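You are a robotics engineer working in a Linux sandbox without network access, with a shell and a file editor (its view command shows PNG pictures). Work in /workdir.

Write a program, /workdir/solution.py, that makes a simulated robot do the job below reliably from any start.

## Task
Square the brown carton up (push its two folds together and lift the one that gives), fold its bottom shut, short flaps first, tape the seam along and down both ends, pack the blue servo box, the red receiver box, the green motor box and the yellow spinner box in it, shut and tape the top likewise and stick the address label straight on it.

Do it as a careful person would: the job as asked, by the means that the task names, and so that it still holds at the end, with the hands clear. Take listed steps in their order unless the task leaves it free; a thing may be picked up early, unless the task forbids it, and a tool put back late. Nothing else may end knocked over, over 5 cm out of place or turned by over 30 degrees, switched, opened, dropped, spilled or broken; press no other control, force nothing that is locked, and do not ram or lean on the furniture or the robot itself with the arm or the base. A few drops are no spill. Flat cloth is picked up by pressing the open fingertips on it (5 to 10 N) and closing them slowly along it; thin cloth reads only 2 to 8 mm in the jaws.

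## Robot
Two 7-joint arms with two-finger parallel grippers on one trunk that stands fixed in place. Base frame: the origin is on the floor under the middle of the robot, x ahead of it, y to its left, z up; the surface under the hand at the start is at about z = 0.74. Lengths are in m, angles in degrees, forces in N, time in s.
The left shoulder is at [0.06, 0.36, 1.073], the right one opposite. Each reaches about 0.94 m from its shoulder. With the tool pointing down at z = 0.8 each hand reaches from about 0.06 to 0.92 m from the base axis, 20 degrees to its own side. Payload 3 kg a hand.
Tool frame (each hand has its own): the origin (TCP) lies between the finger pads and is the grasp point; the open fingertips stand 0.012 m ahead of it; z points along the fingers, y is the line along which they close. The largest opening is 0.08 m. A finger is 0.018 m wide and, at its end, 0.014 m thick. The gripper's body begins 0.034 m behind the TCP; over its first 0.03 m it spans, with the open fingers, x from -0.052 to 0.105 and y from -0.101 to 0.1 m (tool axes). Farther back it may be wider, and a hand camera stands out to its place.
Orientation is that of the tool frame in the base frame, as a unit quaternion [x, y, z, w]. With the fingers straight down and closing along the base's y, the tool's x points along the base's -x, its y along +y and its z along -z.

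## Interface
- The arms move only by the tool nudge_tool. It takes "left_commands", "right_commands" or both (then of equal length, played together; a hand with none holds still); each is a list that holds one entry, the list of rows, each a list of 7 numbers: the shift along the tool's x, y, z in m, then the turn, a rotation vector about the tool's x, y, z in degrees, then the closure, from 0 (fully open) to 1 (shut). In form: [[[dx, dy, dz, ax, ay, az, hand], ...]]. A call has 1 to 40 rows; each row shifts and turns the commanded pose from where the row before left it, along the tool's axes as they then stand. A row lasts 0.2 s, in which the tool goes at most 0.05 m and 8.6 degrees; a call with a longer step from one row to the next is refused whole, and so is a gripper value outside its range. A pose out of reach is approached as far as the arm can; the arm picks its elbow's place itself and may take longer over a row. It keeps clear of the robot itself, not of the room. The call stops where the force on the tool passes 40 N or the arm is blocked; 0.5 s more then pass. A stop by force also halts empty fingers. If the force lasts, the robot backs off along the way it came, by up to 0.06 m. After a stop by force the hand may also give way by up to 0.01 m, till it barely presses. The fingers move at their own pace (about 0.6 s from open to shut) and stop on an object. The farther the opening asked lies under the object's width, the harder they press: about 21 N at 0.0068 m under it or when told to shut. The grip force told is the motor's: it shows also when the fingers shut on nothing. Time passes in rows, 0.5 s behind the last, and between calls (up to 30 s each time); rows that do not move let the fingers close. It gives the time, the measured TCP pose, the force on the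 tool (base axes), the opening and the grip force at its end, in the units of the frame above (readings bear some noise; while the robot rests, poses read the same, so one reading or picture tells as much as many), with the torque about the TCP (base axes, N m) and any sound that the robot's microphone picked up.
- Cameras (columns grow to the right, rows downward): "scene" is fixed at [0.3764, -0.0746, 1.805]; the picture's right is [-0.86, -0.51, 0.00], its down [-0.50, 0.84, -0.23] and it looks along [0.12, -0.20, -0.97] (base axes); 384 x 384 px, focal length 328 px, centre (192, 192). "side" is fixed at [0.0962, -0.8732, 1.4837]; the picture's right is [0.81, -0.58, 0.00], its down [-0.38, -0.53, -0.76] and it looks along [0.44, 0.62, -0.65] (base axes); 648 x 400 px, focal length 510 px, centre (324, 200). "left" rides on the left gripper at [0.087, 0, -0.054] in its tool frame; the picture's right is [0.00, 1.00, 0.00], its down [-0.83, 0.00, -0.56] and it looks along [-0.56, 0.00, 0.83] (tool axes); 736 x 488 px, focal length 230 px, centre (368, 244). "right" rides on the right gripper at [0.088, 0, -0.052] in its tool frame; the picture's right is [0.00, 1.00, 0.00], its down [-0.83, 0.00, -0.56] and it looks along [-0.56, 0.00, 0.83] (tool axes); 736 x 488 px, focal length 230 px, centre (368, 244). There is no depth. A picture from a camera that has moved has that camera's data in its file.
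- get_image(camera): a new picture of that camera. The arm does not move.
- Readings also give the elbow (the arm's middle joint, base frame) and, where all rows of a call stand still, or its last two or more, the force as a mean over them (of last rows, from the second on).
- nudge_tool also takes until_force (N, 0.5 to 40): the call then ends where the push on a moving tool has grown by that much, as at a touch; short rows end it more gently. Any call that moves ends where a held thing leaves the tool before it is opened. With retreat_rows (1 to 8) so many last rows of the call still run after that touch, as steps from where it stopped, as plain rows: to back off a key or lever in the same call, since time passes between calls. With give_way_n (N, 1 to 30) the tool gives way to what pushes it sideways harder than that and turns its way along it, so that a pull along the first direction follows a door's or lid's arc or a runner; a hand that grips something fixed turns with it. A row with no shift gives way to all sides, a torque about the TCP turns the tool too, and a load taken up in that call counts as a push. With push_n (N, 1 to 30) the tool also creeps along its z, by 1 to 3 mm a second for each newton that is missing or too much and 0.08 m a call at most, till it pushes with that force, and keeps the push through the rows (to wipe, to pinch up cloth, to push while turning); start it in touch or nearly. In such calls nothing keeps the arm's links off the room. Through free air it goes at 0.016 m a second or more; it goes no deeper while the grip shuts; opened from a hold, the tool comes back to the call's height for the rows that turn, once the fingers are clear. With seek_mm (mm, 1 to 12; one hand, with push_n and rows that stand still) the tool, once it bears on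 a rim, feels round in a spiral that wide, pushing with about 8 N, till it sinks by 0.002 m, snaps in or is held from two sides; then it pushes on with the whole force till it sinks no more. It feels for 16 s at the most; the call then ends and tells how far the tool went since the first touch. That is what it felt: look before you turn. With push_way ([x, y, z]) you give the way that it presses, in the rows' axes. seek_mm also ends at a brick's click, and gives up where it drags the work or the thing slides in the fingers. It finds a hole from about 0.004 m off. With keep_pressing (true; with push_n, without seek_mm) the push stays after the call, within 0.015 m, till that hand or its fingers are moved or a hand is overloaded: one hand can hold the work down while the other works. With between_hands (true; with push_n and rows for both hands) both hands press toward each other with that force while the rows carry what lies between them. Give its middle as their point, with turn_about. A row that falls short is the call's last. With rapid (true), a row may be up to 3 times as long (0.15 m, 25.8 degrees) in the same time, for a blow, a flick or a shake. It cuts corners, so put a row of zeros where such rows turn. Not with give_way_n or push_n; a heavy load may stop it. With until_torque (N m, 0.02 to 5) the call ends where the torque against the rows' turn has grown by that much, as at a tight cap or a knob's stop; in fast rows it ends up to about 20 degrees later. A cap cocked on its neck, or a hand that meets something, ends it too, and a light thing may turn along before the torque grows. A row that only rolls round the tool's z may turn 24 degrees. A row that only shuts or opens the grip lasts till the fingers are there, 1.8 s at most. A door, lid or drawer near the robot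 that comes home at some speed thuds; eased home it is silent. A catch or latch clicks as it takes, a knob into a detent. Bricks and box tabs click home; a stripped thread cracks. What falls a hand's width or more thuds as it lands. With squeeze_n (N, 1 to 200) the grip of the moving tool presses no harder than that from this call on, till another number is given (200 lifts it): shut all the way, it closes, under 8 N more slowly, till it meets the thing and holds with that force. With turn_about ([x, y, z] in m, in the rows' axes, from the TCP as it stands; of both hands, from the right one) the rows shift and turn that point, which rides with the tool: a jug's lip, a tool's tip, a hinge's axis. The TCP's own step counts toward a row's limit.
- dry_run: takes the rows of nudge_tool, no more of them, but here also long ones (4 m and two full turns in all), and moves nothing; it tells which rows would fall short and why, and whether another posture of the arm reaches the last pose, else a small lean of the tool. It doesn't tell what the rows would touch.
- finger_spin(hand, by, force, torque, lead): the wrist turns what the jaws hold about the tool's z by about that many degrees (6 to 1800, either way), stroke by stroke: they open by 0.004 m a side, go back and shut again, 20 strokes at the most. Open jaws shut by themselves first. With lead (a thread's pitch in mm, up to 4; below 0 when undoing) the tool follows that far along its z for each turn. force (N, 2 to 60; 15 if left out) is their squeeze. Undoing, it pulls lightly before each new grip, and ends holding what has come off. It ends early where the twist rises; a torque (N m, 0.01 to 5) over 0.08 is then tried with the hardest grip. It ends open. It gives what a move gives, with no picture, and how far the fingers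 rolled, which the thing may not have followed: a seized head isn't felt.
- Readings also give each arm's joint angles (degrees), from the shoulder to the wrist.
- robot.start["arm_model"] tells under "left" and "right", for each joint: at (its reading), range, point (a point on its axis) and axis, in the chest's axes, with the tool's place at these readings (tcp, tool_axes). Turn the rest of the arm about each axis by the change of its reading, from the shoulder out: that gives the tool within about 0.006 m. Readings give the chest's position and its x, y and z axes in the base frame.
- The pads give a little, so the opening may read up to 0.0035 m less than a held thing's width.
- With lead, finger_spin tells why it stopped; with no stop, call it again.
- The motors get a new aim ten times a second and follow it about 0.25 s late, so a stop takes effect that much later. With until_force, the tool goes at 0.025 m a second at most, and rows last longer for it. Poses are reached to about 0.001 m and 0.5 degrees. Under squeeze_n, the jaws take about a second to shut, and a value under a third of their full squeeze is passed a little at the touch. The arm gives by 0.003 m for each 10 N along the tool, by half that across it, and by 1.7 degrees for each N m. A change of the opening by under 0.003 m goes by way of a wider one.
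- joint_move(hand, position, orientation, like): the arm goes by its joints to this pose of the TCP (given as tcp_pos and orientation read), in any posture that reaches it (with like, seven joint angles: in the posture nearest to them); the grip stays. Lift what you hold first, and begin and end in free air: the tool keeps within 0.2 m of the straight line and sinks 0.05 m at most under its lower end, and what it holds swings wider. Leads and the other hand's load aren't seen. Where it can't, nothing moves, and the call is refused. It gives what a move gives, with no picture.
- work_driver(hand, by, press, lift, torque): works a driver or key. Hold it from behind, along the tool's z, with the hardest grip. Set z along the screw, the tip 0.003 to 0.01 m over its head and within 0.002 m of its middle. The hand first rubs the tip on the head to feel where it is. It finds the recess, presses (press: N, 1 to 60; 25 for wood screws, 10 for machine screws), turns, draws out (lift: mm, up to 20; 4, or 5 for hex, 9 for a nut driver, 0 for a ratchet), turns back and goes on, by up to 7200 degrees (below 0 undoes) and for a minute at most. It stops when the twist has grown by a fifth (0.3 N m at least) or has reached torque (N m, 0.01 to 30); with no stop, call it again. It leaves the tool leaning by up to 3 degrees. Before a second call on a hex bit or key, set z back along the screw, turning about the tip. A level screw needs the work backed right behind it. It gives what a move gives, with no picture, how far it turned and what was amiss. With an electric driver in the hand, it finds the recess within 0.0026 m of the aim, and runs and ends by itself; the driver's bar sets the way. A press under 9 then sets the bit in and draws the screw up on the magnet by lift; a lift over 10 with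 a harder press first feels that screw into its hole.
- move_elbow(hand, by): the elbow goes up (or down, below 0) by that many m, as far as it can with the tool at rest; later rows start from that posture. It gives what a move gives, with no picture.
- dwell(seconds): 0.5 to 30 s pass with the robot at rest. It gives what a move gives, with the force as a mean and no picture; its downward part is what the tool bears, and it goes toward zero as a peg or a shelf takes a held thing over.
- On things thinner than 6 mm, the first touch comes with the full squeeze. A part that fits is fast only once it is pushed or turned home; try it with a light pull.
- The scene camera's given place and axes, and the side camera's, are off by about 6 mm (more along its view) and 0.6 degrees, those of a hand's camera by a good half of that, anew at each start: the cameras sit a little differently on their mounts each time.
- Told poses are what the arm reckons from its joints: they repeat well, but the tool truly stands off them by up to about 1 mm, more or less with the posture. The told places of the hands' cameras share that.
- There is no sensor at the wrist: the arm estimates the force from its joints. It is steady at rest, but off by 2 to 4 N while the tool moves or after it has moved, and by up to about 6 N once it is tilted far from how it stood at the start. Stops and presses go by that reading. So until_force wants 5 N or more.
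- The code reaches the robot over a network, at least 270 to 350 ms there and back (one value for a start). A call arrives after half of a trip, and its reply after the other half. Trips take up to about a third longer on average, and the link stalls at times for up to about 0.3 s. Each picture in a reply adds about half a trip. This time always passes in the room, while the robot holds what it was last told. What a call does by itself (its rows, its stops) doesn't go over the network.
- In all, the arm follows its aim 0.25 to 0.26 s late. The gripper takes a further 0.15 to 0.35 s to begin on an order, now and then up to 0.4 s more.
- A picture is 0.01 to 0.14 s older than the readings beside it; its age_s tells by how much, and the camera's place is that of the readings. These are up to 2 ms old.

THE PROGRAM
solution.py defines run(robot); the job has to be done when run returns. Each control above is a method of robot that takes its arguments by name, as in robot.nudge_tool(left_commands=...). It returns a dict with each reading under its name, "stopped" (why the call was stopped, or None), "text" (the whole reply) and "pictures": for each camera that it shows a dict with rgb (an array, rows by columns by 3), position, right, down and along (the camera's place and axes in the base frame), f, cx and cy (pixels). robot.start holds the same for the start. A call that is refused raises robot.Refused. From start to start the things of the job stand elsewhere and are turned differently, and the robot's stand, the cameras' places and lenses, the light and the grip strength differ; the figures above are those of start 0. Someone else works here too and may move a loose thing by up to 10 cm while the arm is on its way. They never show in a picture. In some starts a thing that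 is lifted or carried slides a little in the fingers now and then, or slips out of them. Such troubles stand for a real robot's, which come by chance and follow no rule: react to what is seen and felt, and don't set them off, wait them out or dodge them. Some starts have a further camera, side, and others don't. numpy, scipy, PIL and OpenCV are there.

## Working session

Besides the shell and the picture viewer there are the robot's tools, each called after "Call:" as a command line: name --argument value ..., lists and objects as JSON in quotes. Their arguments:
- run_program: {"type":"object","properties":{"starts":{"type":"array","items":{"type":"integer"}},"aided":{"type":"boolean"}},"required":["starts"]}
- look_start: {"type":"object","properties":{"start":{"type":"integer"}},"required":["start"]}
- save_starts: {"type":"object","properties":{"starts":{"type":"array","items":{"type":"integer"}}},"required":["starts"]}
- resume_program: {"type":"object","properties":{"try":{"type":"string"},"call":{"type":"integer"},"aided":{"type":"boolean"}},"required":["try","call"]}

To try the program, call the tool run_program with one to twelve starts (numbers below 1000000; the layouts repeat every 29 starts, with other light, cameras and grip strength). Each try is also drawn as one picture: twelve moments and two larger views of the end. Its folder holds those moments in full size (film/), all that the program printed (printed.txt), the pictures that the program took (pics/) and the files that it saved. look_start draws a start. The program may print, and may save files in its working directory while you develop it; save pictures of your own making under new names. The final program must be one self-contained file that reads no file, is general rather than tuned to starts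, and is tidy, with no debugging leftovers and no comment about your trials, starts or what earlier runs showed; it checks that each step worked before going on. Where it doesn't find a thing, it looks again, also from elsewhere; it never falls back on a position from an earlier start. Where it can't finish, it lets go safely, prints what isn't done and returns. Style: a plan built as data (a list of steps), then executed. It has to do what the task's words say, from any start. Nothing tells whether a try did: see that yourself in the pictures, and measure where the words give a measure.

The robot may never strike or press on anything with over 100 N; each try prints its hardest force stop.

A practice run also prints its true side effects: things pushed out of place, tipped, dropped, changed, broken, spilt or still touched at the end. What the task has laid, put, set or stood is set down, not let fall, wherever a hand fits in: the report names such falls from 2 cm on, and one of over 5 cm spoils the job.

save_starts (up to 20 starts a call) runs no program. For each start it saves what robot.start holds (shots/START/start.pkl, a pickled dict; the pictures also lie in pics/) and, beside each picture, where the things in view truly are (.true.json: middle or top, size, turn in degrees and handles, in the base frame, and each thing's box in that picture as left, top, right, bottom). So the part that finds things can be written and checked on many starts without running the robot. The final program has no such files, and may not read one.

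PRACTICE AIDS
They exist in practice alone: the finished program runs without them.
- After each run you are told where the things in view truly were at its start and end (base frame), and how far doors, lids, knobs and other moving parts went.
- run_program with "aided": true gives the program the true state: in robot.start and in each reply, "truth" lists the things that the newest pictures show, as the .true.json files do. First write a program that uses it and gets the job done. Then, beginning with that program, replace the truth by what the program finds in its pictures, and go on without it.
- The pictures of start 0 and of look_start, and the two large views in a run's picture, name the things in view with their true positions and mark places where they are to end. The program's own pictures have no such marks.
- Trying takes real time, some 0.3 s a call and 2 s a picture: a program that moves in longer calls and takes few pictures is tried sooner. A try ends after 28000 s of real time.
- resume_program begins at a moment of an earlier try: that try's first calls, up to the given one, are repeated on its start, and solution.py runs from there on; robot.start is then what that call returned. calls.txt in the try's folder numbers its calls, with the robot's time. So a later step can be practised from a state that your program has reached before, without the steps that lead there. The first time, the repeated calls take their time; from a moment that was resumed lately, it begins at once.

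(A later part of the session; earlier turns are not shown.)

```bash
cd /workdir; wc -l src/*; cat src/p6*.py
```

```text
   336 src/p1_base.py
   335 src/p2_vision.py
   152 src/p3_poses.py
   318 src/p4_bench.py
   139 src/p5_eyes.py
   755 src/p6_job.py
    30 src/p7_run.py
  2065 total


# ---------------------------------------------------------------- the job

# Where the hands wait, and the arms' joint angles there.
PARK = {"left": (vec(0.35, 0.35, 1.1), DOWN), "right": (vec(0.45, -0.62, 1.1), DOWN)}
POSTURE = {"left": (0, -50, 0, 157, 0, 74, 0), "right": (-33, -15, 0, 130, 0, 65, -33)}
# For taping the right shoulder is turned, to keep clear of the gun's handle.
GUN_POSTURE = (0, -18, -31, 130, -10, 65, -26)

# Opening the flat carton: the raised wall's angle and how far each hand pushes its fold in. The fold gives only if it is
# pushed at its crease, so each new attempt pushes at another height.
OPENING = [(2, 0.012), (8, 0.012), (14, 0.008), (20, 0.005), (26, 0.003), (31, 0.002), (36, 0.002)]
CREASE_HEIGHTS = (0, -0.0017, 0.0017)

# The tape gun's way, in stretches. Each has the roller's stations as (x beyond the carton's end, z over its top, pitch),
# a pace, and perhaps the push (x, z) with which the carton should bear the roller at its end.
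UP_FAR_END = [
    ([(0.03, 0.045, 102), (0.021, 0, 108), (0.019, -0.054, 112)], 0.015, None),
    ([(0.001, -0.038, 112)], 0.003, None),
    ([(0.001, -0.003, 112)], 0.006, None),
    ([(0.001, 0.012, 112), (0.002, 0.019, 108), (-0.006, 0.019, 97), (-0.008, 0.011, 95)], 0.003, (0, 2)),
    ([(-0.014, 0.008, 93)], 0.003, (0, 8)),
    ([(-0.034, 0.008, 89)], 0.005, (0, 8)),
    ([(-0.068, 0.008, 85)], 0.006, (0, 8)),
]
DOWN_NEAR_END = [
    ([(-0.105, 0.008, 83)], 0.008, (0, 8)),
    ([(-0.062, 0.008, 80)], 0.008, (0, 8)),
    ([(-0.025, 0.008, 72), (0.002, 0.008, 62)], 0.008, None),
    ([(0.016, 0.008, 55), (0.015, -0.003, 20), (0.007, -0.005, 20)], 0.004, (-6, 0)),
    ([(0.007, -0.017, 20)], 0.004, (-6, 0)),
    ([(0.007, -0.044, 20)], 0.006, None),
    ([(0.018, -0.05, 25), (0.02, -0.05, 55), (0.064, -0.05, 55)], 0.005, None),
    ([(0.074, 0.05, 62)], 0.02, None),
]
GUN_STIFFNESS = 2000

# Where the left camera looks at the carton from, as (x, y, height over it); the right one stands opposite.
SIDE_VIEWS = (-0.08, 0.2, 0.17), (0.05, 0.22, 0.26)


class Roller:
    """Leads the held tape gun over the carton. Its slide along the handle is felt, its slide across is seen."""

    def __init__(self, arms, eyes, carton):
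        self.arms, self.eyes, self.carton = arms, eyes, carton
        self.handle = (block(*GUN_HANDLE) - GUN_GRASP - Z * GRASP_OFFSET) @ DOWN
        self.slide, self.first, self.rest = np.zeros(3), np.zeros(3), None
        self.see_slide()
        self.first, self.slide = self.slide, np.zeros(3)

    def see_slide(self):
        require(self.arms.width("right") > 0.01, "the tape gun slipped out")
        slide, support = self.eyes.slide_of(*self.eyes.look("right"), "red", self.handle, Z)
        if support > 0.5:
            self.slide[1:] = (slide - self.first)[1:]

    def run(self, stretches, end):
        arms, site, top = self.arms, self.carton.site, self.carton.top()
        for stations, pace, push in stretches:
            self.see_slide()
            way = placed(site, [taping(end * (LENGTH + x), top + z, pitch) for x, z, pitch in stations])
            arms.go("right", *(allow_for(self.slide, pose) for pose in way), pace=pace, degrees=3.5)
            self.rest = arms.force("right") if self.rest is None else self.rest
            if push:
                wanted = vec(push[0], 0, push[1])
                missing = (wanted - arms.force("right") + self.rest) @ unit(wanted)
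                self.slide[0] = np.clip(self.slide[0] + missing / GUN_STIFFNESS, -0.02, 0.012)


class Job:
    def __init__(self, robot):
        self.arms = Arms(robot)
        self.eyes = Eyes(robot, self.arms)
        self.stages, self.sites, self.packed = stages(), {}, {}
        self.bench = self.carton = self.doubted = self.sought = self.gun_home = None
        self.laden, self.put_down = (), None
        self.crease_heights = itertools.cycle(CREASE_HEIGHTS)

    # ---- getting about, and looking

    def ceiling(self):
        """The height at which a hand passes over everything."""
        return max(TABLE + 0.115, np.vstack(self.carton.pieces())[:, 2].max() + 0.03) if self.carton else TABLE + 0.16

    def reach(self, site, left=None, right=None, opening=0.0):
        """Take the empty hands over everything to poses of a site's frame. A hand without a pose gets out of the way."""
        poses = {hand: pose for hand, pose in zip(HANDS, (left, right)) if pose and hand not in self.laden}
        self.arms.opening.update({hand: width for hand, width in zip(HANDS, np.broadcast_to(opening, 2)) if hand in poses})
        self.arms.travel(self.ceiling() + 0.1 * bool(self.laden), **{**PARK, **dict(zip(poses, placed(site, poses.values())))})
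        self.arms.settle()

    def park(self, *hands, posture=None):
        """Take empty hands to where they wait, and undo what their arms have wound up."""
        for hand in hands:
            with contextlib.suppress(OutOfReach):
                self.arms.travel(self.ceiling() + 0.06, **{hand: PARK[hand]}, tries=1)
            self.arms.take_posture(hand, PARK[hand], posture or POSTURE[hand])

    def look_from(self, **views):
        self.reach((0, 0, 0), **{hand: within_reach(hand, pose) for hand, pose in views.items()}, opening=0.08)
        return self.eyes.look(*(hand for hand in views if hand not in self.laden))

    def look_over(self, site, height, aside=0.13):
        """Two pictures of a place, by the nearer hand."""
        hand = "left" if site[1] > -0.22 else "right"
        views = placed((*site[:2], 0), [facing(-aside, y, height, TABLE) for y in (-0.05, 0.05)])
        return [picture for pose in views for picture in self.look_from(**{hand: pose})]

    def hidden(self, pictures, *things):
        for picture, thing in itertools.product(pictures, things):
            picture.hide(thing.pieces())
        return pictures

    def locate(self, name, pictures, finder, *hiding, enough=0.5, otherwise=None):
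        """Find a thing in the pictures, and look closer if they leave a doubt."""
        thing, support = finder(self.hidden(pictures, *hiding))
        if support < enough:
            closer = self.hidden(self.look_over(thing.site, max(self.ceiling() + 0.1, 1.0)), *hiding)
            thing, support = likeliest([(thing, min(support, 0.4)), finder(closer), finder(pictures + closer)])
        require(support > 0.35 or otherwise, f"the {name} isn't found")
        return thing if support > 0.35 else otherwise

    def take_stock(self):
        """Find everything that is still on the table."""
        pictures = self.eyes.survey(self.ceiling())
        bench = self.bench = self.bench or Bench(*table_edges(pictures), leaflet_foot(pictures))
        self.carton = self.carton or self.locate("carton", pictures, lambda seen: find_flat(seen, bench))
        bench.feeder = bench.feeder or self.locate("label", pictures, lambda seen: find_feeder(seen, bench))
        tall = [self.carton] * (self.carton.middle is not None)
        bench.gun = self.locate("tape gun", pictures, lambda seen: find_gun(seen, bench), *tall, otherwise=self.gun_home)
        for name in BOXES:
            if name not in self.packed:
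                self.locate_box(name, self.hidden(pictures, bench.gun))

    def locate_box(self, name, pictures):
        """A box stands on the table, unless it has fallen into the carton or onto something."""
        bench, (x, y, _) = self.bench, self.carton.site
        box, support = find_box(pictures, name, bench.area(), [TABLE])
        if support < 0.5 and self.carton.middle == ON_BOTTOM:
            bases = [FLOOR] + [other.base + other.size[2] for other in self.packed.values()]
            inside, more = find_box(self.look_over(self.carton.site, 1.04, 0.04), name, (x - 0.1, x + 0.1, y - 0.07, y + 0.07), bases)
            if more > max(support, 0.25):
                self.packed[name] = inside
                bench.boxes.pop(name, None)
                return
        strayed = name == self.sought or (name in bench.boxes and math.dist(box.site[:2], bench.boxes[name].site[:2]) > 0.012)
        if support < 0.5 or strayed:
            bases, region = TABLE + vec(0, 0.02, 0.04, 0.075, 0.115), np.add(bench.area(), (-0.02, 0, 0, 0.05))
            box = self.locate(f"{name} box", pictures, lambda seen: find_box(seen, name, region, bases), bench.gun, enough=1.1)
        bench.boxes[name] = box

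    def see_carton(self):
        """Look at the carton from two sides and take its site and angles from the pictures, which are given back."""
        corners, pictures = np.vstack(self.carton.pieces()), []
        middle, top = (corners.min(axis=0) + corners.max(axis=0)) / 2, corners[:, 2].max()
        for x, y, above in SIDE_VIEWS:
            height, target = max(top, TABLE + 0.1) + above, max(top - 0.04, TABLE)
            pair = placed((*middle[:2], 0), [facing(x, y, height, target), facing(-x, -y, height, target)])
            pictures += self.look_from(**dict(zip(HANDS, pair)))
            carton, support = self.carton.seek(pictures)
            if support > 0.52 and len(pictures) > 1:
                break
        require(support > 0.4, "the carton isn't found")
        self.carton = carton
        return pictures

    def confirm_carton(self, *hands):
        """A last look from close by; gives the carton's site. A doubt that a full look has cleared isn't raised again."""
        carton, doubted = self.carton, self.doubted
        found, support = carton.fitted(self.eyes.look(*hands), carton.values(), 4, reaches=(20, 12, 8, 5, 4, 3))
        if support > 0.4 and gap(found.site, carton.site) < 0.019:
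            return found.site
        self.doubted = carton.site
        require(doubted is not None and gap(doubted, carton.site) < 0.005, "the carton seems to have moved")
        return carton.site

    # ---- the boxes

    def home_in(self, name, hand, kind, shape, site, pose_at, distances):
        """Bring a hand nearer to a thing in stages, with a look at each. Gives the thing's site."""
        for distance in distances:
            seen, support = fit(self.eyes.look(hand), kind, standing(lambda: shape), site, (0.006, 0.006, 5))
            require(support > 0.2 and gap(seen, site) < 0.016, f"the {name} isn't where it was")
            site = seen
            self.arms.go(hand, backed(pose_at(site), distance), **({"pace": 0.03} if distance else {"until_force": 10}))
        require(np.linalg.norm(self.arms.pose(hand)[0] - pose_at(site)[0]) < 0.005, f"the hand met something at the {name}")
        return site

    def pick(self, name, grasp):
        """Take a box up. Gives its corners in the tool's frame. A grasp that fails is remembered as a miss."""
        arms, box, hand = self.arms, self.bench.boxes[name], grasp.hand
        self.sought = name
        self.bench.misses.append((hand, box.pose(grasp, grasp.askew)))
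        self.reach((0, 0, 0), **{hand: backed(box.pose(grasp, grasp.askew), 0.075)}, opening=box.opening(grasp))
        box.site = self.home_in(f"{name} box", hand, name, box_shape(box.size, box.base), box.site,
                                lambda site: Box(site, box.size, box.base).pose(grasp, grasp.askew), (0.03, 0))
        require(abs(arms.grip(hand, 0) - box.width(grasp) + 0.0015) < 0.005, f"the {name} box isn't gripped")
        self.bench.misses.pop()
        pose = arms.aim[hand]
        self.laden, self.put_down = (hand,), lambda: self.put_back(hand, pose)
        arms.go(hand, moved(backed(pose, 0.04), Z * 0.005), pace=0.02)
        p, R = box.pose(grasp)
        return (box.corners() - p) @ R

    def bring(self, name, hand, pose):
        """Carry a box over everything to the hand's pose."""
        self.arms.travel(self.ceiling() + self.bench.boxes[name].size[2] - 0.004, **{hand: pose})
        require(self.arms.width(hand) > 0.01, f"the {name} box slipped out")

    def set_down(self, hand, pose):
        """Lower the box from over the pose till it stands, and let it go."""
        arms = self.arms
        arms.go(hand, moved(pose, Z * 0.025), pace=0.025)
        arms.go(hand, moved(pose, Z * -0.002), until_force=8, pace=0.005)
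        width = arms.width(hand)
        arms.grip(hand, min(width + 0.012, 0.08) if width > 0.01 else 0.06)
        self.laden, self.put_down = (), None
        arms.shift(hand, Z * 0.06, pace=0.015)

    def put_back(self, hand, pose):
        if self.arms.width(hand) > 0.01:
            self.arms.travel(self.ceiling() + 0.05, **{hand: moved(pose, Z * 0.04)})
            self.set_down(hand, pose)

    def put_aside(self, name, busy, carton):
        """Move a box out of the busy points, to where it can be taken from beside the carton's solids."""
        bench, box = self.bench, self.bench.boxes[name]
        grasp = bench.best_grasp(box, bench.solids(name) + self.carton.solids())
        there = bench.spot_for(name, grasp, busy, carton)
        pose = standing_on(self.pick(name, grasp), there.pose(grasp)[1], there)
        self.bring(name, grasp.hand, moved(pose, Z * 0.045))
        self.set_down(grasp.hand, pose)
        self.check_box(name, grasp.hand, there)
        bench.boxes[name] = there

    def check_box(self, name, hand, there):
        shape = box_shape(there.size, there.base)
        site, support = fit(self.eyes.look(hand), name, standing(lambda: shape), there.site, (0.006, 0.006, 5))
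        require(support > 0.22 and gap(site, there.site) < 0.025, f"the {name} box doesn't stand where it was put")
        there.site, self.sought = site, None

    def choose_sites(self):
        """Where to work. Gives the points that the work takes up."""
        self.sites = {name: stage.best_site(self.bench) for name, stage in self.stages.items() if name != "label"}
        lying, site = self.stages["lying"], self.carton.site
        if gap(site, self.sites["lying"]) < 0.012 or lying.cost(self.bench, site) < lying.cost(self.bench, self.sites["lying"]) + 0.03:
            self.sites["lying"] = site
        swept = [at(between_site, filled(tube_shape(2))) for between_site in self.bench.slide(site, self.sites["lying"])]
        return thinned(np.vstack([at(site, self.stages[name].points) for name, site in self.sites.items()] + swept))

    def make_room(self):
        """Put aside the boxes that are in the way of the work, or couldn't be got at beside the open carton."""
        if self.carton.angles[0] > 15:
            return
        bench, busy = self.bench, self.choose_sites()
        carton = Carton(self.sites["top up"], ON_BOTTOM, (-45, -20, -75, -75)).solids()
        waiting = [name for name, box in bench.boxes.items() if clearance(busy, box.solids()) < ELBOW_ROOM
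                   or bench.packing_grasp(box, bench.solids(name) + carton).shortfall > 0.004]
        while waiting:
            name = min(waiting, key=lambda n: bench.best_grasp(bench.boxes[n], bench.solids(n)).shortfall)
< truncated lines 272-480 >
... + 0.2, WIDTH + 0.06, 50, 90)], pace=0.02)
        self.carton = Carton(goal, ON_BOTTOM, (0, 0, 0, 0))
        self.see_carton()

    def spread_long_flaps(self):
        """Bend the long flaps outward, to make way for the hand."""
        arms, site = self.arms, self.carton.site
        first = max(self.carton.angles[2:]) + 8
        self.reach(site, *(moved(pose, Z * 0.06) for pose in in_long_flaps(first, 0.004)))
        self.confirm_carton(*HANDS)
        arms.pair(site, [in_long_flaps(first, 0.004)] + [in_long_flaps(a) for a in ramp(first, -125, 5)], pace=0.02)
        arms.wait(2)
        arms.pair(site, [in_long_flaps(a) for a in ramp(-115, -55, 10)] + [[moved(pose, Z * 0.08) for pose in in_long_flaps(-55)]])
        self.carton.angles[2:] = -60
        self.see_carton()
        require(max(self.carton.angles[2:]) < -40, "the long flaps didn't stay spread")

    def bend_short_flaps(self, folding, ends, hold):
        """Top up: the left hand holds the carton down while the right one bends each short flap to its angle."""
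        arms, site = self.arms, self.carton.site
        self.reach(site, left=on_rim(0.09), opening=0 if folding else 0.08)
        self.confirm_carton("left")
        arms.move(left=placed(site, [on_rim(0.008)]), pace=0.02)
        arms.move(left=placed(site, [on_rim(-0.007)]), pace=0.004)
        arms.opening["right"] = 0
        for inward, angle, end in zip((X, -X), self.carton.angles, ends):
            first = angle - 10 if folding else angle + 6
            start = on_short_flap(inward, first, folding, 0.005)
            arms.travel(self.ceiling(), right=placed(site, [moved(start, Z * 0.04)])[0])
            arms.move(right=placed(site, [start] + [on_short_flap(inward, a, folding) for a in ramp(first, end, 5)]), pace=0.02)
            arms.wait(hold)
            back = [on_short_flap(inward, a, folding) for a in ramp(end, 85 if folding else -15, 7)]
            arms.move(right=placed(site, back + [moved(back[-1], Z * 0.06)]))
        arms.move(left=placed(site, [on_rim(0.04)]), pace=0.02)

    def spread_short_flaps(self):
        self.bend_short_flaps(False, (-75, -25), 0.5)
        self.carton.angles[:2] = -35, -10
        self.see_carton()
        require(max(self.carton.angles[:2]) < 3, "the short flaps didn't stay spread")

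    def fold_top_short_flaps(self):
        self.see_carton()
        self.bend_short_flaps(True, (155, 155), 4)
        self.carton.angles[:2] = 88
        self.see_carton()
        require(min(self.carton.angles[:2]) > 60, "the short flaps didn't stay down")

    # ---- tape and label

    def grip_gun(self, *hold):
        """Close the right hand on the gun's handle. A grasp that fails is remembered as a miss."""
        arms, gun = self.arms, self.bench.gun
        self.park("right", posture=GUN_POSTURE)
        self.bench.misses.append(("right", gun.grasp(*hold)))
        arms.opening["right"] = GUN_OPENING
        arms.travel(self.ceiling(), right=backed(gun.grasp(*hold), 0.16))
        self.bench.gun = Gun(self.home_in("tape gun", "right", "gun", gun_shape(*gun.lie), gun.site,
                                          lambda site: Gun(site, gun.lie).grasp(*hold), (0.06, 0)), gun.lie)
        require(abs(arms.grip("right", 0) - (0.031 if gun.quarter % 2 else 0.021)) < 0.006, "the tape gun isn't gripped")
        self.bench.misses.pop()
        return self.bench.gun

    def take_gun(self, backward=0):
        """Its place is kept in mind till it lies there again."""
        gun = self.grip_gun(backward)
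        self.gun_home = self.gun_home or gun
        self.laden, self.put_down = ("right",), lambda: self.lay_gun(gun, backward)

    def leave_gun(self, there):
        self.arms.grip("right", GUN_OPENING)
        self.bench.gun, self.laden, self.put_down = there, (), None
        self.arms.go("right", backed(self.arms.aim["right"], 0.15), pace=0.015)

    def drag_gun(self, hold):
        """Draw a gun that is hemmed in out into the open."""
        self.grip_gun(*hold)
        way = self.bench.gun_drag(hold, self.carton.solids())
        require(not self.arms.go("right", *(gun.grasp(*hold) for gun in way), degrees=3, until_force=15), "the tape gun is caught")
        self.leave_gun(way[-1])

    def carry_gun(self, goal, load):
        arms = self.arms
        arms.go("right", *self.bench.gun_way(arms.aim["right"], goal, load, self.carton.solids()), pace=0.03, degrees=6)
        require(arms.width("right") > 0.01, "the tape gun slipped out")

    def lay_gun(self, there, backward=0):
        arms, pose = self.arms, there.grasp(backward)
        if arms.width("right") < 0.01:
            return
        self.carry_gun(moved(pose, Z * 0.03), there.load(backward))
        arms.go("right", pose, pace=0.005, until_force=10)
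        require(arms.width("right") > 0.01, "the tape gun slipped out")
        self.gun_home = None if there is self.gun_home else self.gun_home
        self.leave_gun(there)

    def regrip_gun(self, backward):
        """Hang the gun in the left hand, which turns it, and take it again the proper way."""
        arms, gun = self.arms, self.bench.gun
        twist = 90 + 90 * gun.quarter
        self.carry_gun(moved(hanging_gun(backward), Z * gun.out), gun.load(backward))
        arms.opening["left"] = 0.05
        arms.travel(HANDOVER[2] + 0.135, left=on_hanging_gun(90, 0.045))
        require(not arms.go("left", on_hanging_gun(90), until_force=8), "the left hand met the tape gun")
        require(arms.grip("left", 0) > 0.014, "the left hand missed the tape gun")
        self.laden, self.put_down = ("left",), lambda: self.lower("left")
        arms.grip("right", 0.07)
        arms.shift("right", Y * -0.085, pace=0.02)
        arms.move([on_hanging_gun(angle) for angle in np.linspace(90, twist, 13)],
                  [hanging_gun(angle, 0.085) for angle in np.linspace(backward, 0, 13)])
        require(not arms.go("right", hanging_gun(0), until_force=8), "the right hand met the tape gun")
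        require(arms.grip("right", 0) > 0.014, "the tape gun slipped out")
        self.laden, self.put_down = ("right",), lambda: self.lay_gun(self.gun_home)
        arms.grip("left", 0.05)
        arms.shift("left", Z * 0.045, vec(0, 0.2, 0.045))

    def fetch_gun(self):
        """If the gun has slipped out of the hand, bring it back to its place."""
        bench, gun, carton = self.bench, self.bench.gun, self.carton.solids()
        if not self.gun_home or (not gun.quarter and gap(gun.middle(), self.gun_home.middle()) < 0.025):
            return
        self.park("left")
        least, hold = bench.gun_hold(gun, carton, itertools.product((0, 180), (0, 0.04, 0.075), (0, -15, 15, -30, 30)))
        if bench.gun_hold(gun, carton)[0] > least + 0.003:
            self.drag_gun(hold)
        _, (backward,) = bench.gun_hold(bench.gun, carton)
        self.take_gun(backward)
        if backward or gun.quarter:
            self.regrip_gun(backward)
        self.lay_gun(self.gun_home)

    def tape(self, stage):
        """The left hand holds the flaps shut; the gun runs up the far end, along the seam and down the near end."""
        arms, top = self.arms, self.carton.top()
        if min(self.carton.angles[2:]) > 70 and self.is_taped():
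            return
        self.fetch_gun()
        self.shift_carton(stage)
        site = self.carton.site
        self.shut_long_flaps(0.065)
        arms.shift("left", Z * 0.009)
        arms.opening["left"] = 0.024
        arms.move(left=placed(site, [over_seam(top, 0.007)]), pace=0.012)
        arms.move(left=placed(site, [over_seam(top, -0.005)]), pace=0.004)
        arms.shift("right", Z * 0.03)
        self.carton.angles[:] = 90
        self.take_gun()
        roller = Roller(arms, self.eyes, self.carton)
        self.carry_gun(placed(site, [taping(LENGTH + 0.03, top + 0.045, 102)])[0], self.gun_home.load())
        roller.run(UP_FAR_END, 1)
        arms.move(left=placed(site, [over_seam(top, 0.045), moved(over_seam(top, 0.065), Y * 0.08)]), pace=0.02)
        arms.opening["left"] = 0
        arms.move(left=placed(site, [beside_seam(top, 0.05, 0.03), beside_seam(top, 0.01)]), pace=0.02)
        arms.move(left=placed(site, [beside_seam(top, -0.005)]), pace=0.005)
        roller.run(DOWN_NEAR_END, -1)
        arms.move(left=placed(site, [beside_seam(top, 0.03, 0.02), beside_seam(top, 0.15, 0.15)]), pace=0.02)
        self.lay_gun(self.gun_home)
        self.see_carton()
        require(self.is_taped(), "the tape doesn't cover the seam and both ends")

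    def is_taped(self):
        views = zip(HANDS, placed(self.carton.site, at_ends(self.carton.top())))
        seam, *ends = tape_cover([self.look_from(**{hand: pose})[0] for hand, pose in views], self.carton)
        return seam > 0.9 and min(ends) > 0.75

    def take_label(self):
        arms, feeder = self.arms, self.bench.feeder
        hand = np.vstack([hand_points(pose, 0.03) for pose in placed(feeder.site, [at_label(ahead, 0.008) for ahead in (0, -0.025)])])
        self.shift_carton("label", lambda sites: np.array([
            12 * lack(0.008, clearance(hand, Carton(site, ON_BOTTOM, (90,) * 4).solids()[:1])) for site in sites]))
        self.park(*HANDS)
        self.reach(feeder.site, right=at_label(-0.03, 0.09), opening=0.032)
        site, support = find_label(self.eyes.look("right"), feeder.site)
        require(support > 0.4, "the label isn't on its feeder")
        arms.move(right=placed(site, [at_label(-0.025, 0.006)]), pace=0.02)
        arms.move(right=placed(site, [at_label(0, 0.006), at_label(0, 0.002)]), pace=0.005)
        arms.grip("right", 0)
        arms.move(right=placed(site, [at_label(-0.003, 0.02)]), pace=0.004)
        arms.move(right=placed(site, [at_label(-0.01, 0.1)]), pace=0.008)
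        require(find_label(self.eyes.look("right"), site)[1] < 0.6, "the label didn't come off its feeder")
        self.laden = ("right",)

    def stick_label(self):
        """Lay the label down from its free end on; the left fingers hold it while the right ones let go."""
        if not self.laden:
            return
        arms, site = self.arms, self.carton.site
        arms.travel(TABLE + 0.28, right=placed(site, [moved(laying(51), Z * 0.1)])[0], pace=0.025, degrees=6)
        self.confirm_carton("right")
        arms.move(right=placed(site, [moved(laying(51), Z * 0.04)]), pace=0.015)
        arms.travel(self.ceiling(), left=placed(site, [at_held_label()])[0])
        slide, support = self.eyes.slide_of(*self.eyes.look("left", hiding=False), "paper", HELD_LABEL, X)
        require(support > 0.2, "the label isn't in the fingers")
        slide *= np.abs(slide / (0.004, 0.004, 2)).max() > 1

        def lay(poses, **options):
            arms.go("right", *(allow_for(slide, pose) for pose in placed(site, poses)), **options)

        lay([moved(laying(51), Z * 0.04)])
        lay([laying(a) for a in ramp(51, 13, 6)], pace=0.005)
        self.laden, arms.opening["left"] = (), 0
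        arms.travel(self.ceiling(), left=placed(site, [moved(on_label(0.015, 0.05), Y * 0.1)])[0])
        arms.move(left=placed(site, [on_label(0.015, 0.03)]), pace=0.02)
        arms.move(left=placed(site, [on_label(0.015, -0.003)]), pace=0.005)
        arms.grip("right", 0.012)
        lay([moved(laying(13, 50), vec(0.028, 0, 0.008))], pace=0.002, degrees=3)
        lay([moved(laying(13, 50), vec(0.035, 0, 0.06))], pace=0.008)
        arms.move(left=placed(site, [on_label(0.015, 0.025)]), pace=0.006)
        self.park("right")

    def press_label(self):
        """Press the label on, from its near end to its far one, and see that it lies flat and straight."""
        site = self.carton.site
        self.reach(site, left=on_label(0.05, 0.03))
        self.arms.move(left=placed(site, [on_label(along, up) for along in (0.05, 0.08, 0.1) for up in (0.025, -0.003, 0.025)]), pace=0.006)
        pictures = self.see_carton()
        label, support = find_label(pictures, beside(self.carton.site, LABEL_END[0] + LABEL[0] / 2, LABEL_END[1]), LABEL_END[2], 3)
        require(support > 0.5, "the label doesn't lie flat on the carton")
        require(abs(label[2] - self.carton.site[2]) < 6, "the label is askew")

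    # ---- after a setback, and at the end

    def clear_hands(self):
        self.reach((0, 0, 0))

    def draw_off(self, hands):
        arms = self.arms
        for hand in hands:
            if arms.opening[hand] == 0:
                arms.grip(hand, min(arms.width(hand) + 0.012, 0.08))
            with contextlib.suppress(OutOfReach):
                arms.go(hand, moved(backed(arms.aim[hand], 0.025), Z * 0.015), pace=0.01)
        self.park(*hands)

    def let_go(self):
        """Draw the hands off the work, and put down what they hold, unless it is the label."""
        laden = self.laden
        with contextlib.suppress(Trouble):
            self.arms.move(*([self.arms.aim[hand]] * 5 for hand in HANDS))
        self.draw_off([hand for hand in HANDS if hand not in laden])
        if self.put_down:
            self.put_down()
            self.laden, self.put_down = (), None
            self.draw_off(laden)

    def recover(self):
        """Let go, and look at everything anew."""
        self.let_go()
        if self.carton:
            self.see_carton()
        if self.carton and not self.laden:
            self.take_stock()


# After a setback, the work goes back by so many steps.
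Step = namedtuple("Step", "name action arguments back", defaults=((), 0))

PLAN = [
    Step("find the things", Job.take_stock),
    Step("make room", Job.make_room),
    Step("bring the flat carton into reach", Job.slide_carton, back=1),
    Step("push its folds together and lift the one that gives", Job.open_carton, back=2),
    Step("square it up", Job.square_up, back=3),
    Step("stand it bottom up", Job.stand_up),
    Step("fold the bottom's short flaps", Job.fold_bottom_short_flaps),
    Step("turn it lengthwise", Job.turn_lengthwise),
    Step("fold the bottom's long flaps", Job.fold_long_flaps),
    Step("tape the bottom", Job.tape, ["bottom up"]),
    Step("have the tape gun back in its place", Job.fetch_gun),
    Step("turn the carton over", Job.turn_over),
    Step("spread the top's long flaps", Job.spread_long_flaps),
    Step("spread the top's short flaps", Job.spread_short_flaps),
    Step("pack the blue servo box", Job.pack, ["blue"]),
    Step("pack the red receiver box", Job.pack, ["red"]),
    Step("pack the green motor box", Job.pack, ["green"]),
    Step("pack the yellow spinner box", Job.pack, ["yellow"]),
    Step("fold the top's short flaps", Job.fold_top_short_flaps),
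    Step("fold the top's long flaps", Job.fold_long_flaps),
    Step("tape the top", Job.tape, ["top up"]),
    Step("take the label", Job.take_label),
    Step("stick the label on", Job.stick_label),
    Step("press it on", Job.press_label),
    Step("leave the tape gun in its place", Job.fetch_gun),
    Step("clear the hands", Job.clear_hands),
]
```

```bash
cd /workdir; sed -n 270,482p src/p6*.py; cat src/p7*.py
```

```text
        column = Box(site, (*box.size[:2], 0.2)).solids()
        tops = [other.base + other.size[2] for other in self.packed.values() if clearance(filled([other.corners()]), column) < -0.006]
        there = Box(site, box.size, max([FLOOR] + tops))
        return there, there.pose(grasp._replace(tilt=PACKING_TILTS[0]))[1]

    def pack(self, name):
        if name in self.packed:
            return
        arms, bench, carton = self.arms, self.bench, self.carton.solids()
        if bench.packing_grasp(bench.boxes[name], bench.solids(name) + carton).shortfall > 0.005:
            self.put_aside(name, at(self.carton.site, self.stages["top up"].points), carton)
        box = bench.boxes[name]
        grasp = bench.packing_grasp(box, bench.solids(name) + carton)
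        side, corners = min((1, -1), key=lambda side: self.slot(box, grasp, side)[0].base), self.pick(name, grasp)
        there, R = self.slot(box, grasp, side)
        self.bring(name, "right", (vec(*there.site[:2], 1.0), R))
        self.carton.site = self.confirm_carton("right")
        there, R = self.slot(box, grasp, side)
        pose = standing_on(corners, R, there)
        arms.go("right", moved(pose, Z * (0.92 - pose[0][2])))
        self.set_down("right", pose)
        arms.go("right", moved(pose, Z * (1.0 - pose[0][2])))
        self.check_box(name, "right", there)
        self.packed[name] = there
        del bench.boxes[name]

    # ---- the carton

    def slide_carton(self):
        """Draw the flat carton under two fingertips to the place where it is opened."""
        self.see_carton()
        arms, start, goal = self.arms, self.carton.site, self.sites["lying"]
        if gap(start, goal) < 0.012 or self.carton.angles[0] > 15:
            return
        self.reach(start, right=on_flat(0.07), opening=0.08)
        self.confirm_carton("right")
        arms.move(right=placed(start, [on_flat(0.015)]))
        arms.move(right=placed(start, [on_flat(-0.004)]), pace=0.004)
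        arms.move(right=[placed(site, [on_flat(-0.004)])[0] for site in self.bench.slide(start, goal)], pace=0.012, degrees=3)
        arms.shift("right", Z * 0.03, pace=0.01)
        self.carton.site = goal
        self.see_carton()
        self.make_room()
        require(gap(self.carton.site, self.sites["lying"]) < 0.012, "the flat carton didn't follow the fingers")

    def take_folds(self, pair):
        """Bring the hands from above and from outside to these poses at the lying carton's folds."""
        outside = [moved(pose, Y * out) for pose, out in zip(pair, (0.014, -0.018))]
        self.reach(self.carton.site, *(moved(pose, Z * 0.1) for pose in outside), opening=(0, 0.08))
        self.confirm_carton(*HANDS)
        self.arms.pair(self.carton.site, [[moved(pose, Z * 0.008) for pose in outside]], pace=0.02)
        self.arms.pair(self.carton.site, [outside, pair], pace=0.003)

    def open_carton(self):
        """Push the folds together and lift the right one, so far that the carton stays half open."""
        if self.carton.angles[0] > 15:
            return
        arms, site, up = self.arms, self.carton.site, next(self.crease_heights)

        def folds(stations):
            return [(backstop(angle, inward), in_fold(angle, inward, up)) for angle, inward in stations]

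        start = max(2, self.carton.angles[0] - 1)
        way = [(start, 0.002)] + [(max(angle, start), inward) for angle, inward in OPENING]
        self.take_folds(*folds(way[:1]))
        arms.pair(site, folds(way[1:3]), pace=0.0025)
        arms.pair(site, folds(way[3:]), pace=0.006)
        gave = (arms.force("left") - arms.force("right"))[1] / 2 < 13
        if gave:
            arms.pair(site, folds((angle, 0.002) for angle in ramp(40, 76, 4)), pace=0.006, degrees=3)
            arms.wait(3)
        back = [(angle, 0.002) for angle in (ramp(72, 24, 4) if gave else ramp(30, 2, 4))]
        arms.pair(site, folds(back + [(back[-1][0], -0.012)]), pace=0.012)
        self.see_carton()
        require(self.carton.angles[0] > 15, "the fold didn't give")

    def square_up(self):
        """Lead the half-open carton's top over to the left, so far that it springs back square.

        The left hand stops its base till the right one presses on its top."""
        arms, site, first = self.arms, self.carton.site, min(self.carton.angles[0] - 1, 70)
        rising = [(backstop(a, 0.002), astride(a, np.interp(a, (60, 77), (0.008, 0.003)))) for a in ramp(first, 77, 4)]
        upright = beside(site, 0, -0.01)
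        self.take_folds(rising[0])
        arms.pair(site, rising[1:], pace=0.008, degrees=3)
        arms.move(right=placed(upright, [astride(90, up) for up in (0.003, -0.001, -0.006)]), pace=0.008)
        arms.shift("left", at((0, 0, site[2]), (0, 0.04, 0.05)), at((0, 0, site[2]), (0, 0.14, 0.2)), pace=0.02)
        arms.move(right=placed(upright, [astride(a, np.interp(a, (100, 120), (-0.006, -0.003))) for a in ramp(90, 135, 2)]))
        arms.wait(3)
        back = [astride(a, np.interp(a, (80, 132), (0.008, 0))) for a in ramp(132, 80, 3)]
        arms.move(right=placed(upright, back + [moved(back[-1], Z * 0.06)]))
        self.carton = Carton(upright, None, [88])
        self.see_carton()
        require(abs(self.carton.angles[0] - 90) < 8, "the carton isn't square")

    def stand_up(self):
        """Take the carton between both hands and tip it onto its top flaps."""
        if self.carton.middle is not None:
            return
        arms, (x, y, _) = self.arms, self.sites["bottom up"]
        site, goal = beside(self.carton.site, 0, -0.108 * cos(self.carton.angles[0])), vec(x, y, 0)
        z, half = TABLE + 0.108, LENGTH - 0.0017
        self.reach(site, *clamp(z + 0.12, LENGTH + 0.03, 35, 0))
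        self.confirm_carton(*HANDS)
        arms.pair(site, [clamp(z, LENGTH + 0.03, 35, 0), clamp(z, LENGTH + 0.007, 35, 0)], pace=0.025)
        arms.pair(site, [clamp(z, half, 35, 0)], pace=0.004)
        arms.pair(site, [clamp(z + 0.03, half, 35, 0), clamp(z + 0.1, half, 10, 0)], pace=0.01, degrees=3)
        self.carry([(between_site, clamp(z + 0.1, half, 10, roll, roll / 6000))
                    for between_site, roll in zip(np.linspace(site, goal, 19), np.linspace(0, 90, 19))])
        arms.pair(goal, [clamp(ON_FLAPS + 0.02, half, 15, 90, 0.015)], pace=0.012)
        arms.pair(goal, [clamp(ON_FLAPS, out, 15, 90, 0.015) for out in (half, LENGTH + 0.007, LENGTH + 0.04)], pace=0.004)
        self.carton = Carton((x, y, 90), ON_FLAPS, (0, 0, 0, 0))
        self.see_carton()

    def carry(self, stations, **options):
        """Move both hands, with the carton between them, through (site, pair of poses in its frame)."""
        self.laden, self.put_down = HANDS, lambda: self.lower(*HANDS)
        self.arms.move(*zip(*(placed(site, pair) for site, pair in stations)), **options)
        self.laden, self.put_down = (), None

    def lower(self, *hands):
        self.arms.move(**{hand: [moved(self.arms.aim[hand], Z * -0.18)] for hand in hands}, until_force=6)

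    def fold_bottom_short_flaps(self):
        arms, site = self.arms, self.carton.site
        self.reach(site, *on_short_flaps(-25, 0.08), opening=0.08)
        self.confirm_carton(*HANDS)
        arms.pair(site, [on_short_flaps(a) for a in [*ramp(-25, 90, 10), *ramp(95, 155, 5)]])
        arms.wait(4)
        arms.pair(site, [on_short_flaps(a) for a in ramp(150, 60, 5)] + [on_short_flaps(60, 0.1)])
        self.carton.angles[:2] = 85
        self.see_carton()
        require(min(self.carton.angles[:2]) > 60, "the short flaps didn't stay down")

    def turn_lengthwise(self):
        """Pinch a long flap and turn the carton, so that its seam will point away from the robot."""
        arms, site, goal = self.arms, self.carton.site, self.sites["bottom up"]
        if abs(site[2] - goal[2]) < 12:
            return
        self.reach(site, right=pinching(0.07), opening=0.04)
        self.confirm_carton("right")
        arms.move(right=placed(site, [pinching(0)]), pace=0.02)
        require(arms.grip("right", 0) > 0.0008, "the long flap isn't gripped")
        way = [placed(between_site, [pinching(0.004)])[0] for between_site in np.linspace(site, goal, 19)]
        arms.move(right=way + placed(goal, [pinching(0)]), pace=0.015)
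        arms.grip("right", 0.032)
        arms.shift("right", Z * 0.06)
        self.carton.site = goal
        self.see_carton()
        require(abs(self.carton.site[2] - goal[2]) < 12, "the carton didn't turn")

    def shut_long_flaps(self, x=0.0):
        """Press one long flap down with each hand, so far beyond the carton's middle. Gives the site of that place."""
        site, middle, first = beside(self.carton.site, x, 0), self.carton.middle, min(*self.carton.angles[2:], 45) - 18
        outside = [moved(pose, Y * 0.012 * side) for pose, side in zip(on_long_flaps(middle, first), (1, -1))]
        self.reach(site, *(moved(pose, Z * 0.08) for pose in outside))
        self.confirm_carton(*HANDS)
        self.arms.pair(site, [outside] + [on_long_flaps(middle, a) for a in ramp(first, 95, 5)], pace=0.03)
        return site

    def fold_long_flaps(self):
        site, middle = self.shut_long_flaps(), self.carton.middle
        self.arms.wait(6)
        way = [on_long_flaps(middle, a) for a in ramp(90, 30, 5)]
        self.arms.pair(site, way + [[moved(pose, Z * 0.06) for pose in way[-1]]])
        self.carton.angles[2:] = 45
        self.see_carton()
        require(min(self.carton.angles[2:]) > 25, "the long flaps didn't stay down")

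    def shift_carton(self, stage, extra=lambda sites: 0):
        """If the carton stands badly for the next work, take it between both hands to a better site."""
        arms, stage, site = self.arms, self.stages[stage], self.carton.site
        goal = stage.best_site(self.bench, extra)
        if stage.cost(self.bench, site) + extra(site[None]) < stage.cost(self.bench, goal) + extra(goal[None]) + 0.035:
            return
        z, half = self.carton.middle + 0.015, WIDTH - 0.0012
        self.reach(site, *clamp(z + 0.15, WIDTH + 0.05, 40, 90))
        self.confirm_carton(*HANDS)
        arms.pair(site, [clamp(z + 0.02, WIDTH + 0.03, 28, 90), clamp(z, WIDTH + 0.008, 28, 90)], pace=0.025)
        arms.pair(site, [clamp(z, half, 28, 90), clamp(z + 0.004, half, 28, 90)], pace=0.003)
        self.carry([(between_site, clamp(z + 0.004, half, 28, 90)) for between_site in np.linspace(site, goal, 6)], pace=0.008, degrees=2)
        arms.pair(goal, [clamp(z, half, 28, 90), clamp(z, WIDTH + 0.008, 28, 90)], pace=0.003)
        arms.pair(goal, [clamp(z + 0.02, WIDTH + 0.04, 28, 90), clamp(z + 0.15, WIDTH + 0.05, 45, 90)], pace=0.025)
        self.carton.site = goal
        self.see_carton()

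    def turn_over(self):
        if self.carton.middle == ON_BOTTOM:
            return
        arms, site, goal = self.arms, self.carton.site, self.sites["top up"]
        z, end, half = ON_FLAPS - 0.015, ON_BOTTOM + 0.0155, WIDTH - 0.0012
        self.reach(site, *clamp(z + 0.2, WIDTH + 0.08, 70, 0))
        arms.pair(site, [clamp(z + 0.2, WIDTH + 0.08, 40, -45), clamp(z + 0.15, WIDTH + 0.04, 35, -90)])
        self.confirm_carton(*HANDS)
        arms.pair(site, [clamp(z, WIDTH + 0.022, 35, -90), clamp(z, WIDTH + 0.007, 35, -90)], pace=0.025)
        arms.pair(site, [clamp(z, half, 35, -90)], pace=0.004)
        arms.pair(site, [clamp(z + 0.03, half, 35, -90), clamp(z + 0.11, half, 10, -90)], pace=0.01, degrees=3)
        self.carry([(between_site, clamp(z + 0.11, half, 10, roll))
                    for between_site, roll in zip(np.linspace(site, goal, 29), np.linspace(-90, 90, 29))])
        arms.pair(goal, [clamp(end + 0.08, half, 28, 90), clamp(end + 0.01, half, 28, 90)], pace=0.01, degrees=3)
        arms.pair(goal, [clamp(end, half, 28, 90), clamp(end, WIDTH + 0.007, 28, 90)], pace=0.004)
        arms.pair(goal, [clamp(end + 0.02, WIDTH + 0.04, 28, 90), clamp(end + 0.2, WIDTH + 0.06, 50, 90)], pace=0.02)
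        self.carton = Carton(goal, ON_BOTTOM, (0, 0, 0, 0))
        self.see_carton()

    def spread_long_flaps(self):
        """Bend the long flaps outward, to make way for the hand."""
        arms, site = self.arms, self.carton.site
        first = max(self.carton.angles[2:]) + 8
        self.reach(site, *(moved(pose, Z * 0.06) for pose in in_long_flaps(first, 0.004)))
        self.confirm_carton(*HANDS)
        arms.pair(site, [in_long_flaps(first, 0.004)] + [in_long_flaps(a) for a in ramp(first, -125, 5)], pace=0.02)
        arms.wait(2)
ATTEMPTS = 7


def attempt(robot, name, action, *arguments):
    """Tells whether the action went through."""
    try:
        action(*arguments)
        return True
    except (Trouble, robot.Refused, ValueError) as trouble:
        print(f"While trying to {name}: {trouble}")
        return False


def run(robot):
    job, index, settled, setbacks = Job(robot), 0, True, [0] * len(PLAN)
    while index < len(PLAN) and max(setbacks) < ATTEMPTS:
        step = PLAN[index]
        if not settled:
            settled = attempt(robot, "find the things again", job.recover)
            setbacks[index] += not settled
        elif attempt(robot, step.name, step.action, job, *step.arguments):
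            index += 1
        else:
            setbacks[index] += 1
            index, settled = index - step.back, False
    if index < len(PLAN):
        attempt(robot, "let go", job.let_go)
        print("Not done: " + "; ".join(step.name for step in PLAN[index:]))
    else:
        print("The carton is packed, taped and labelled.")
```

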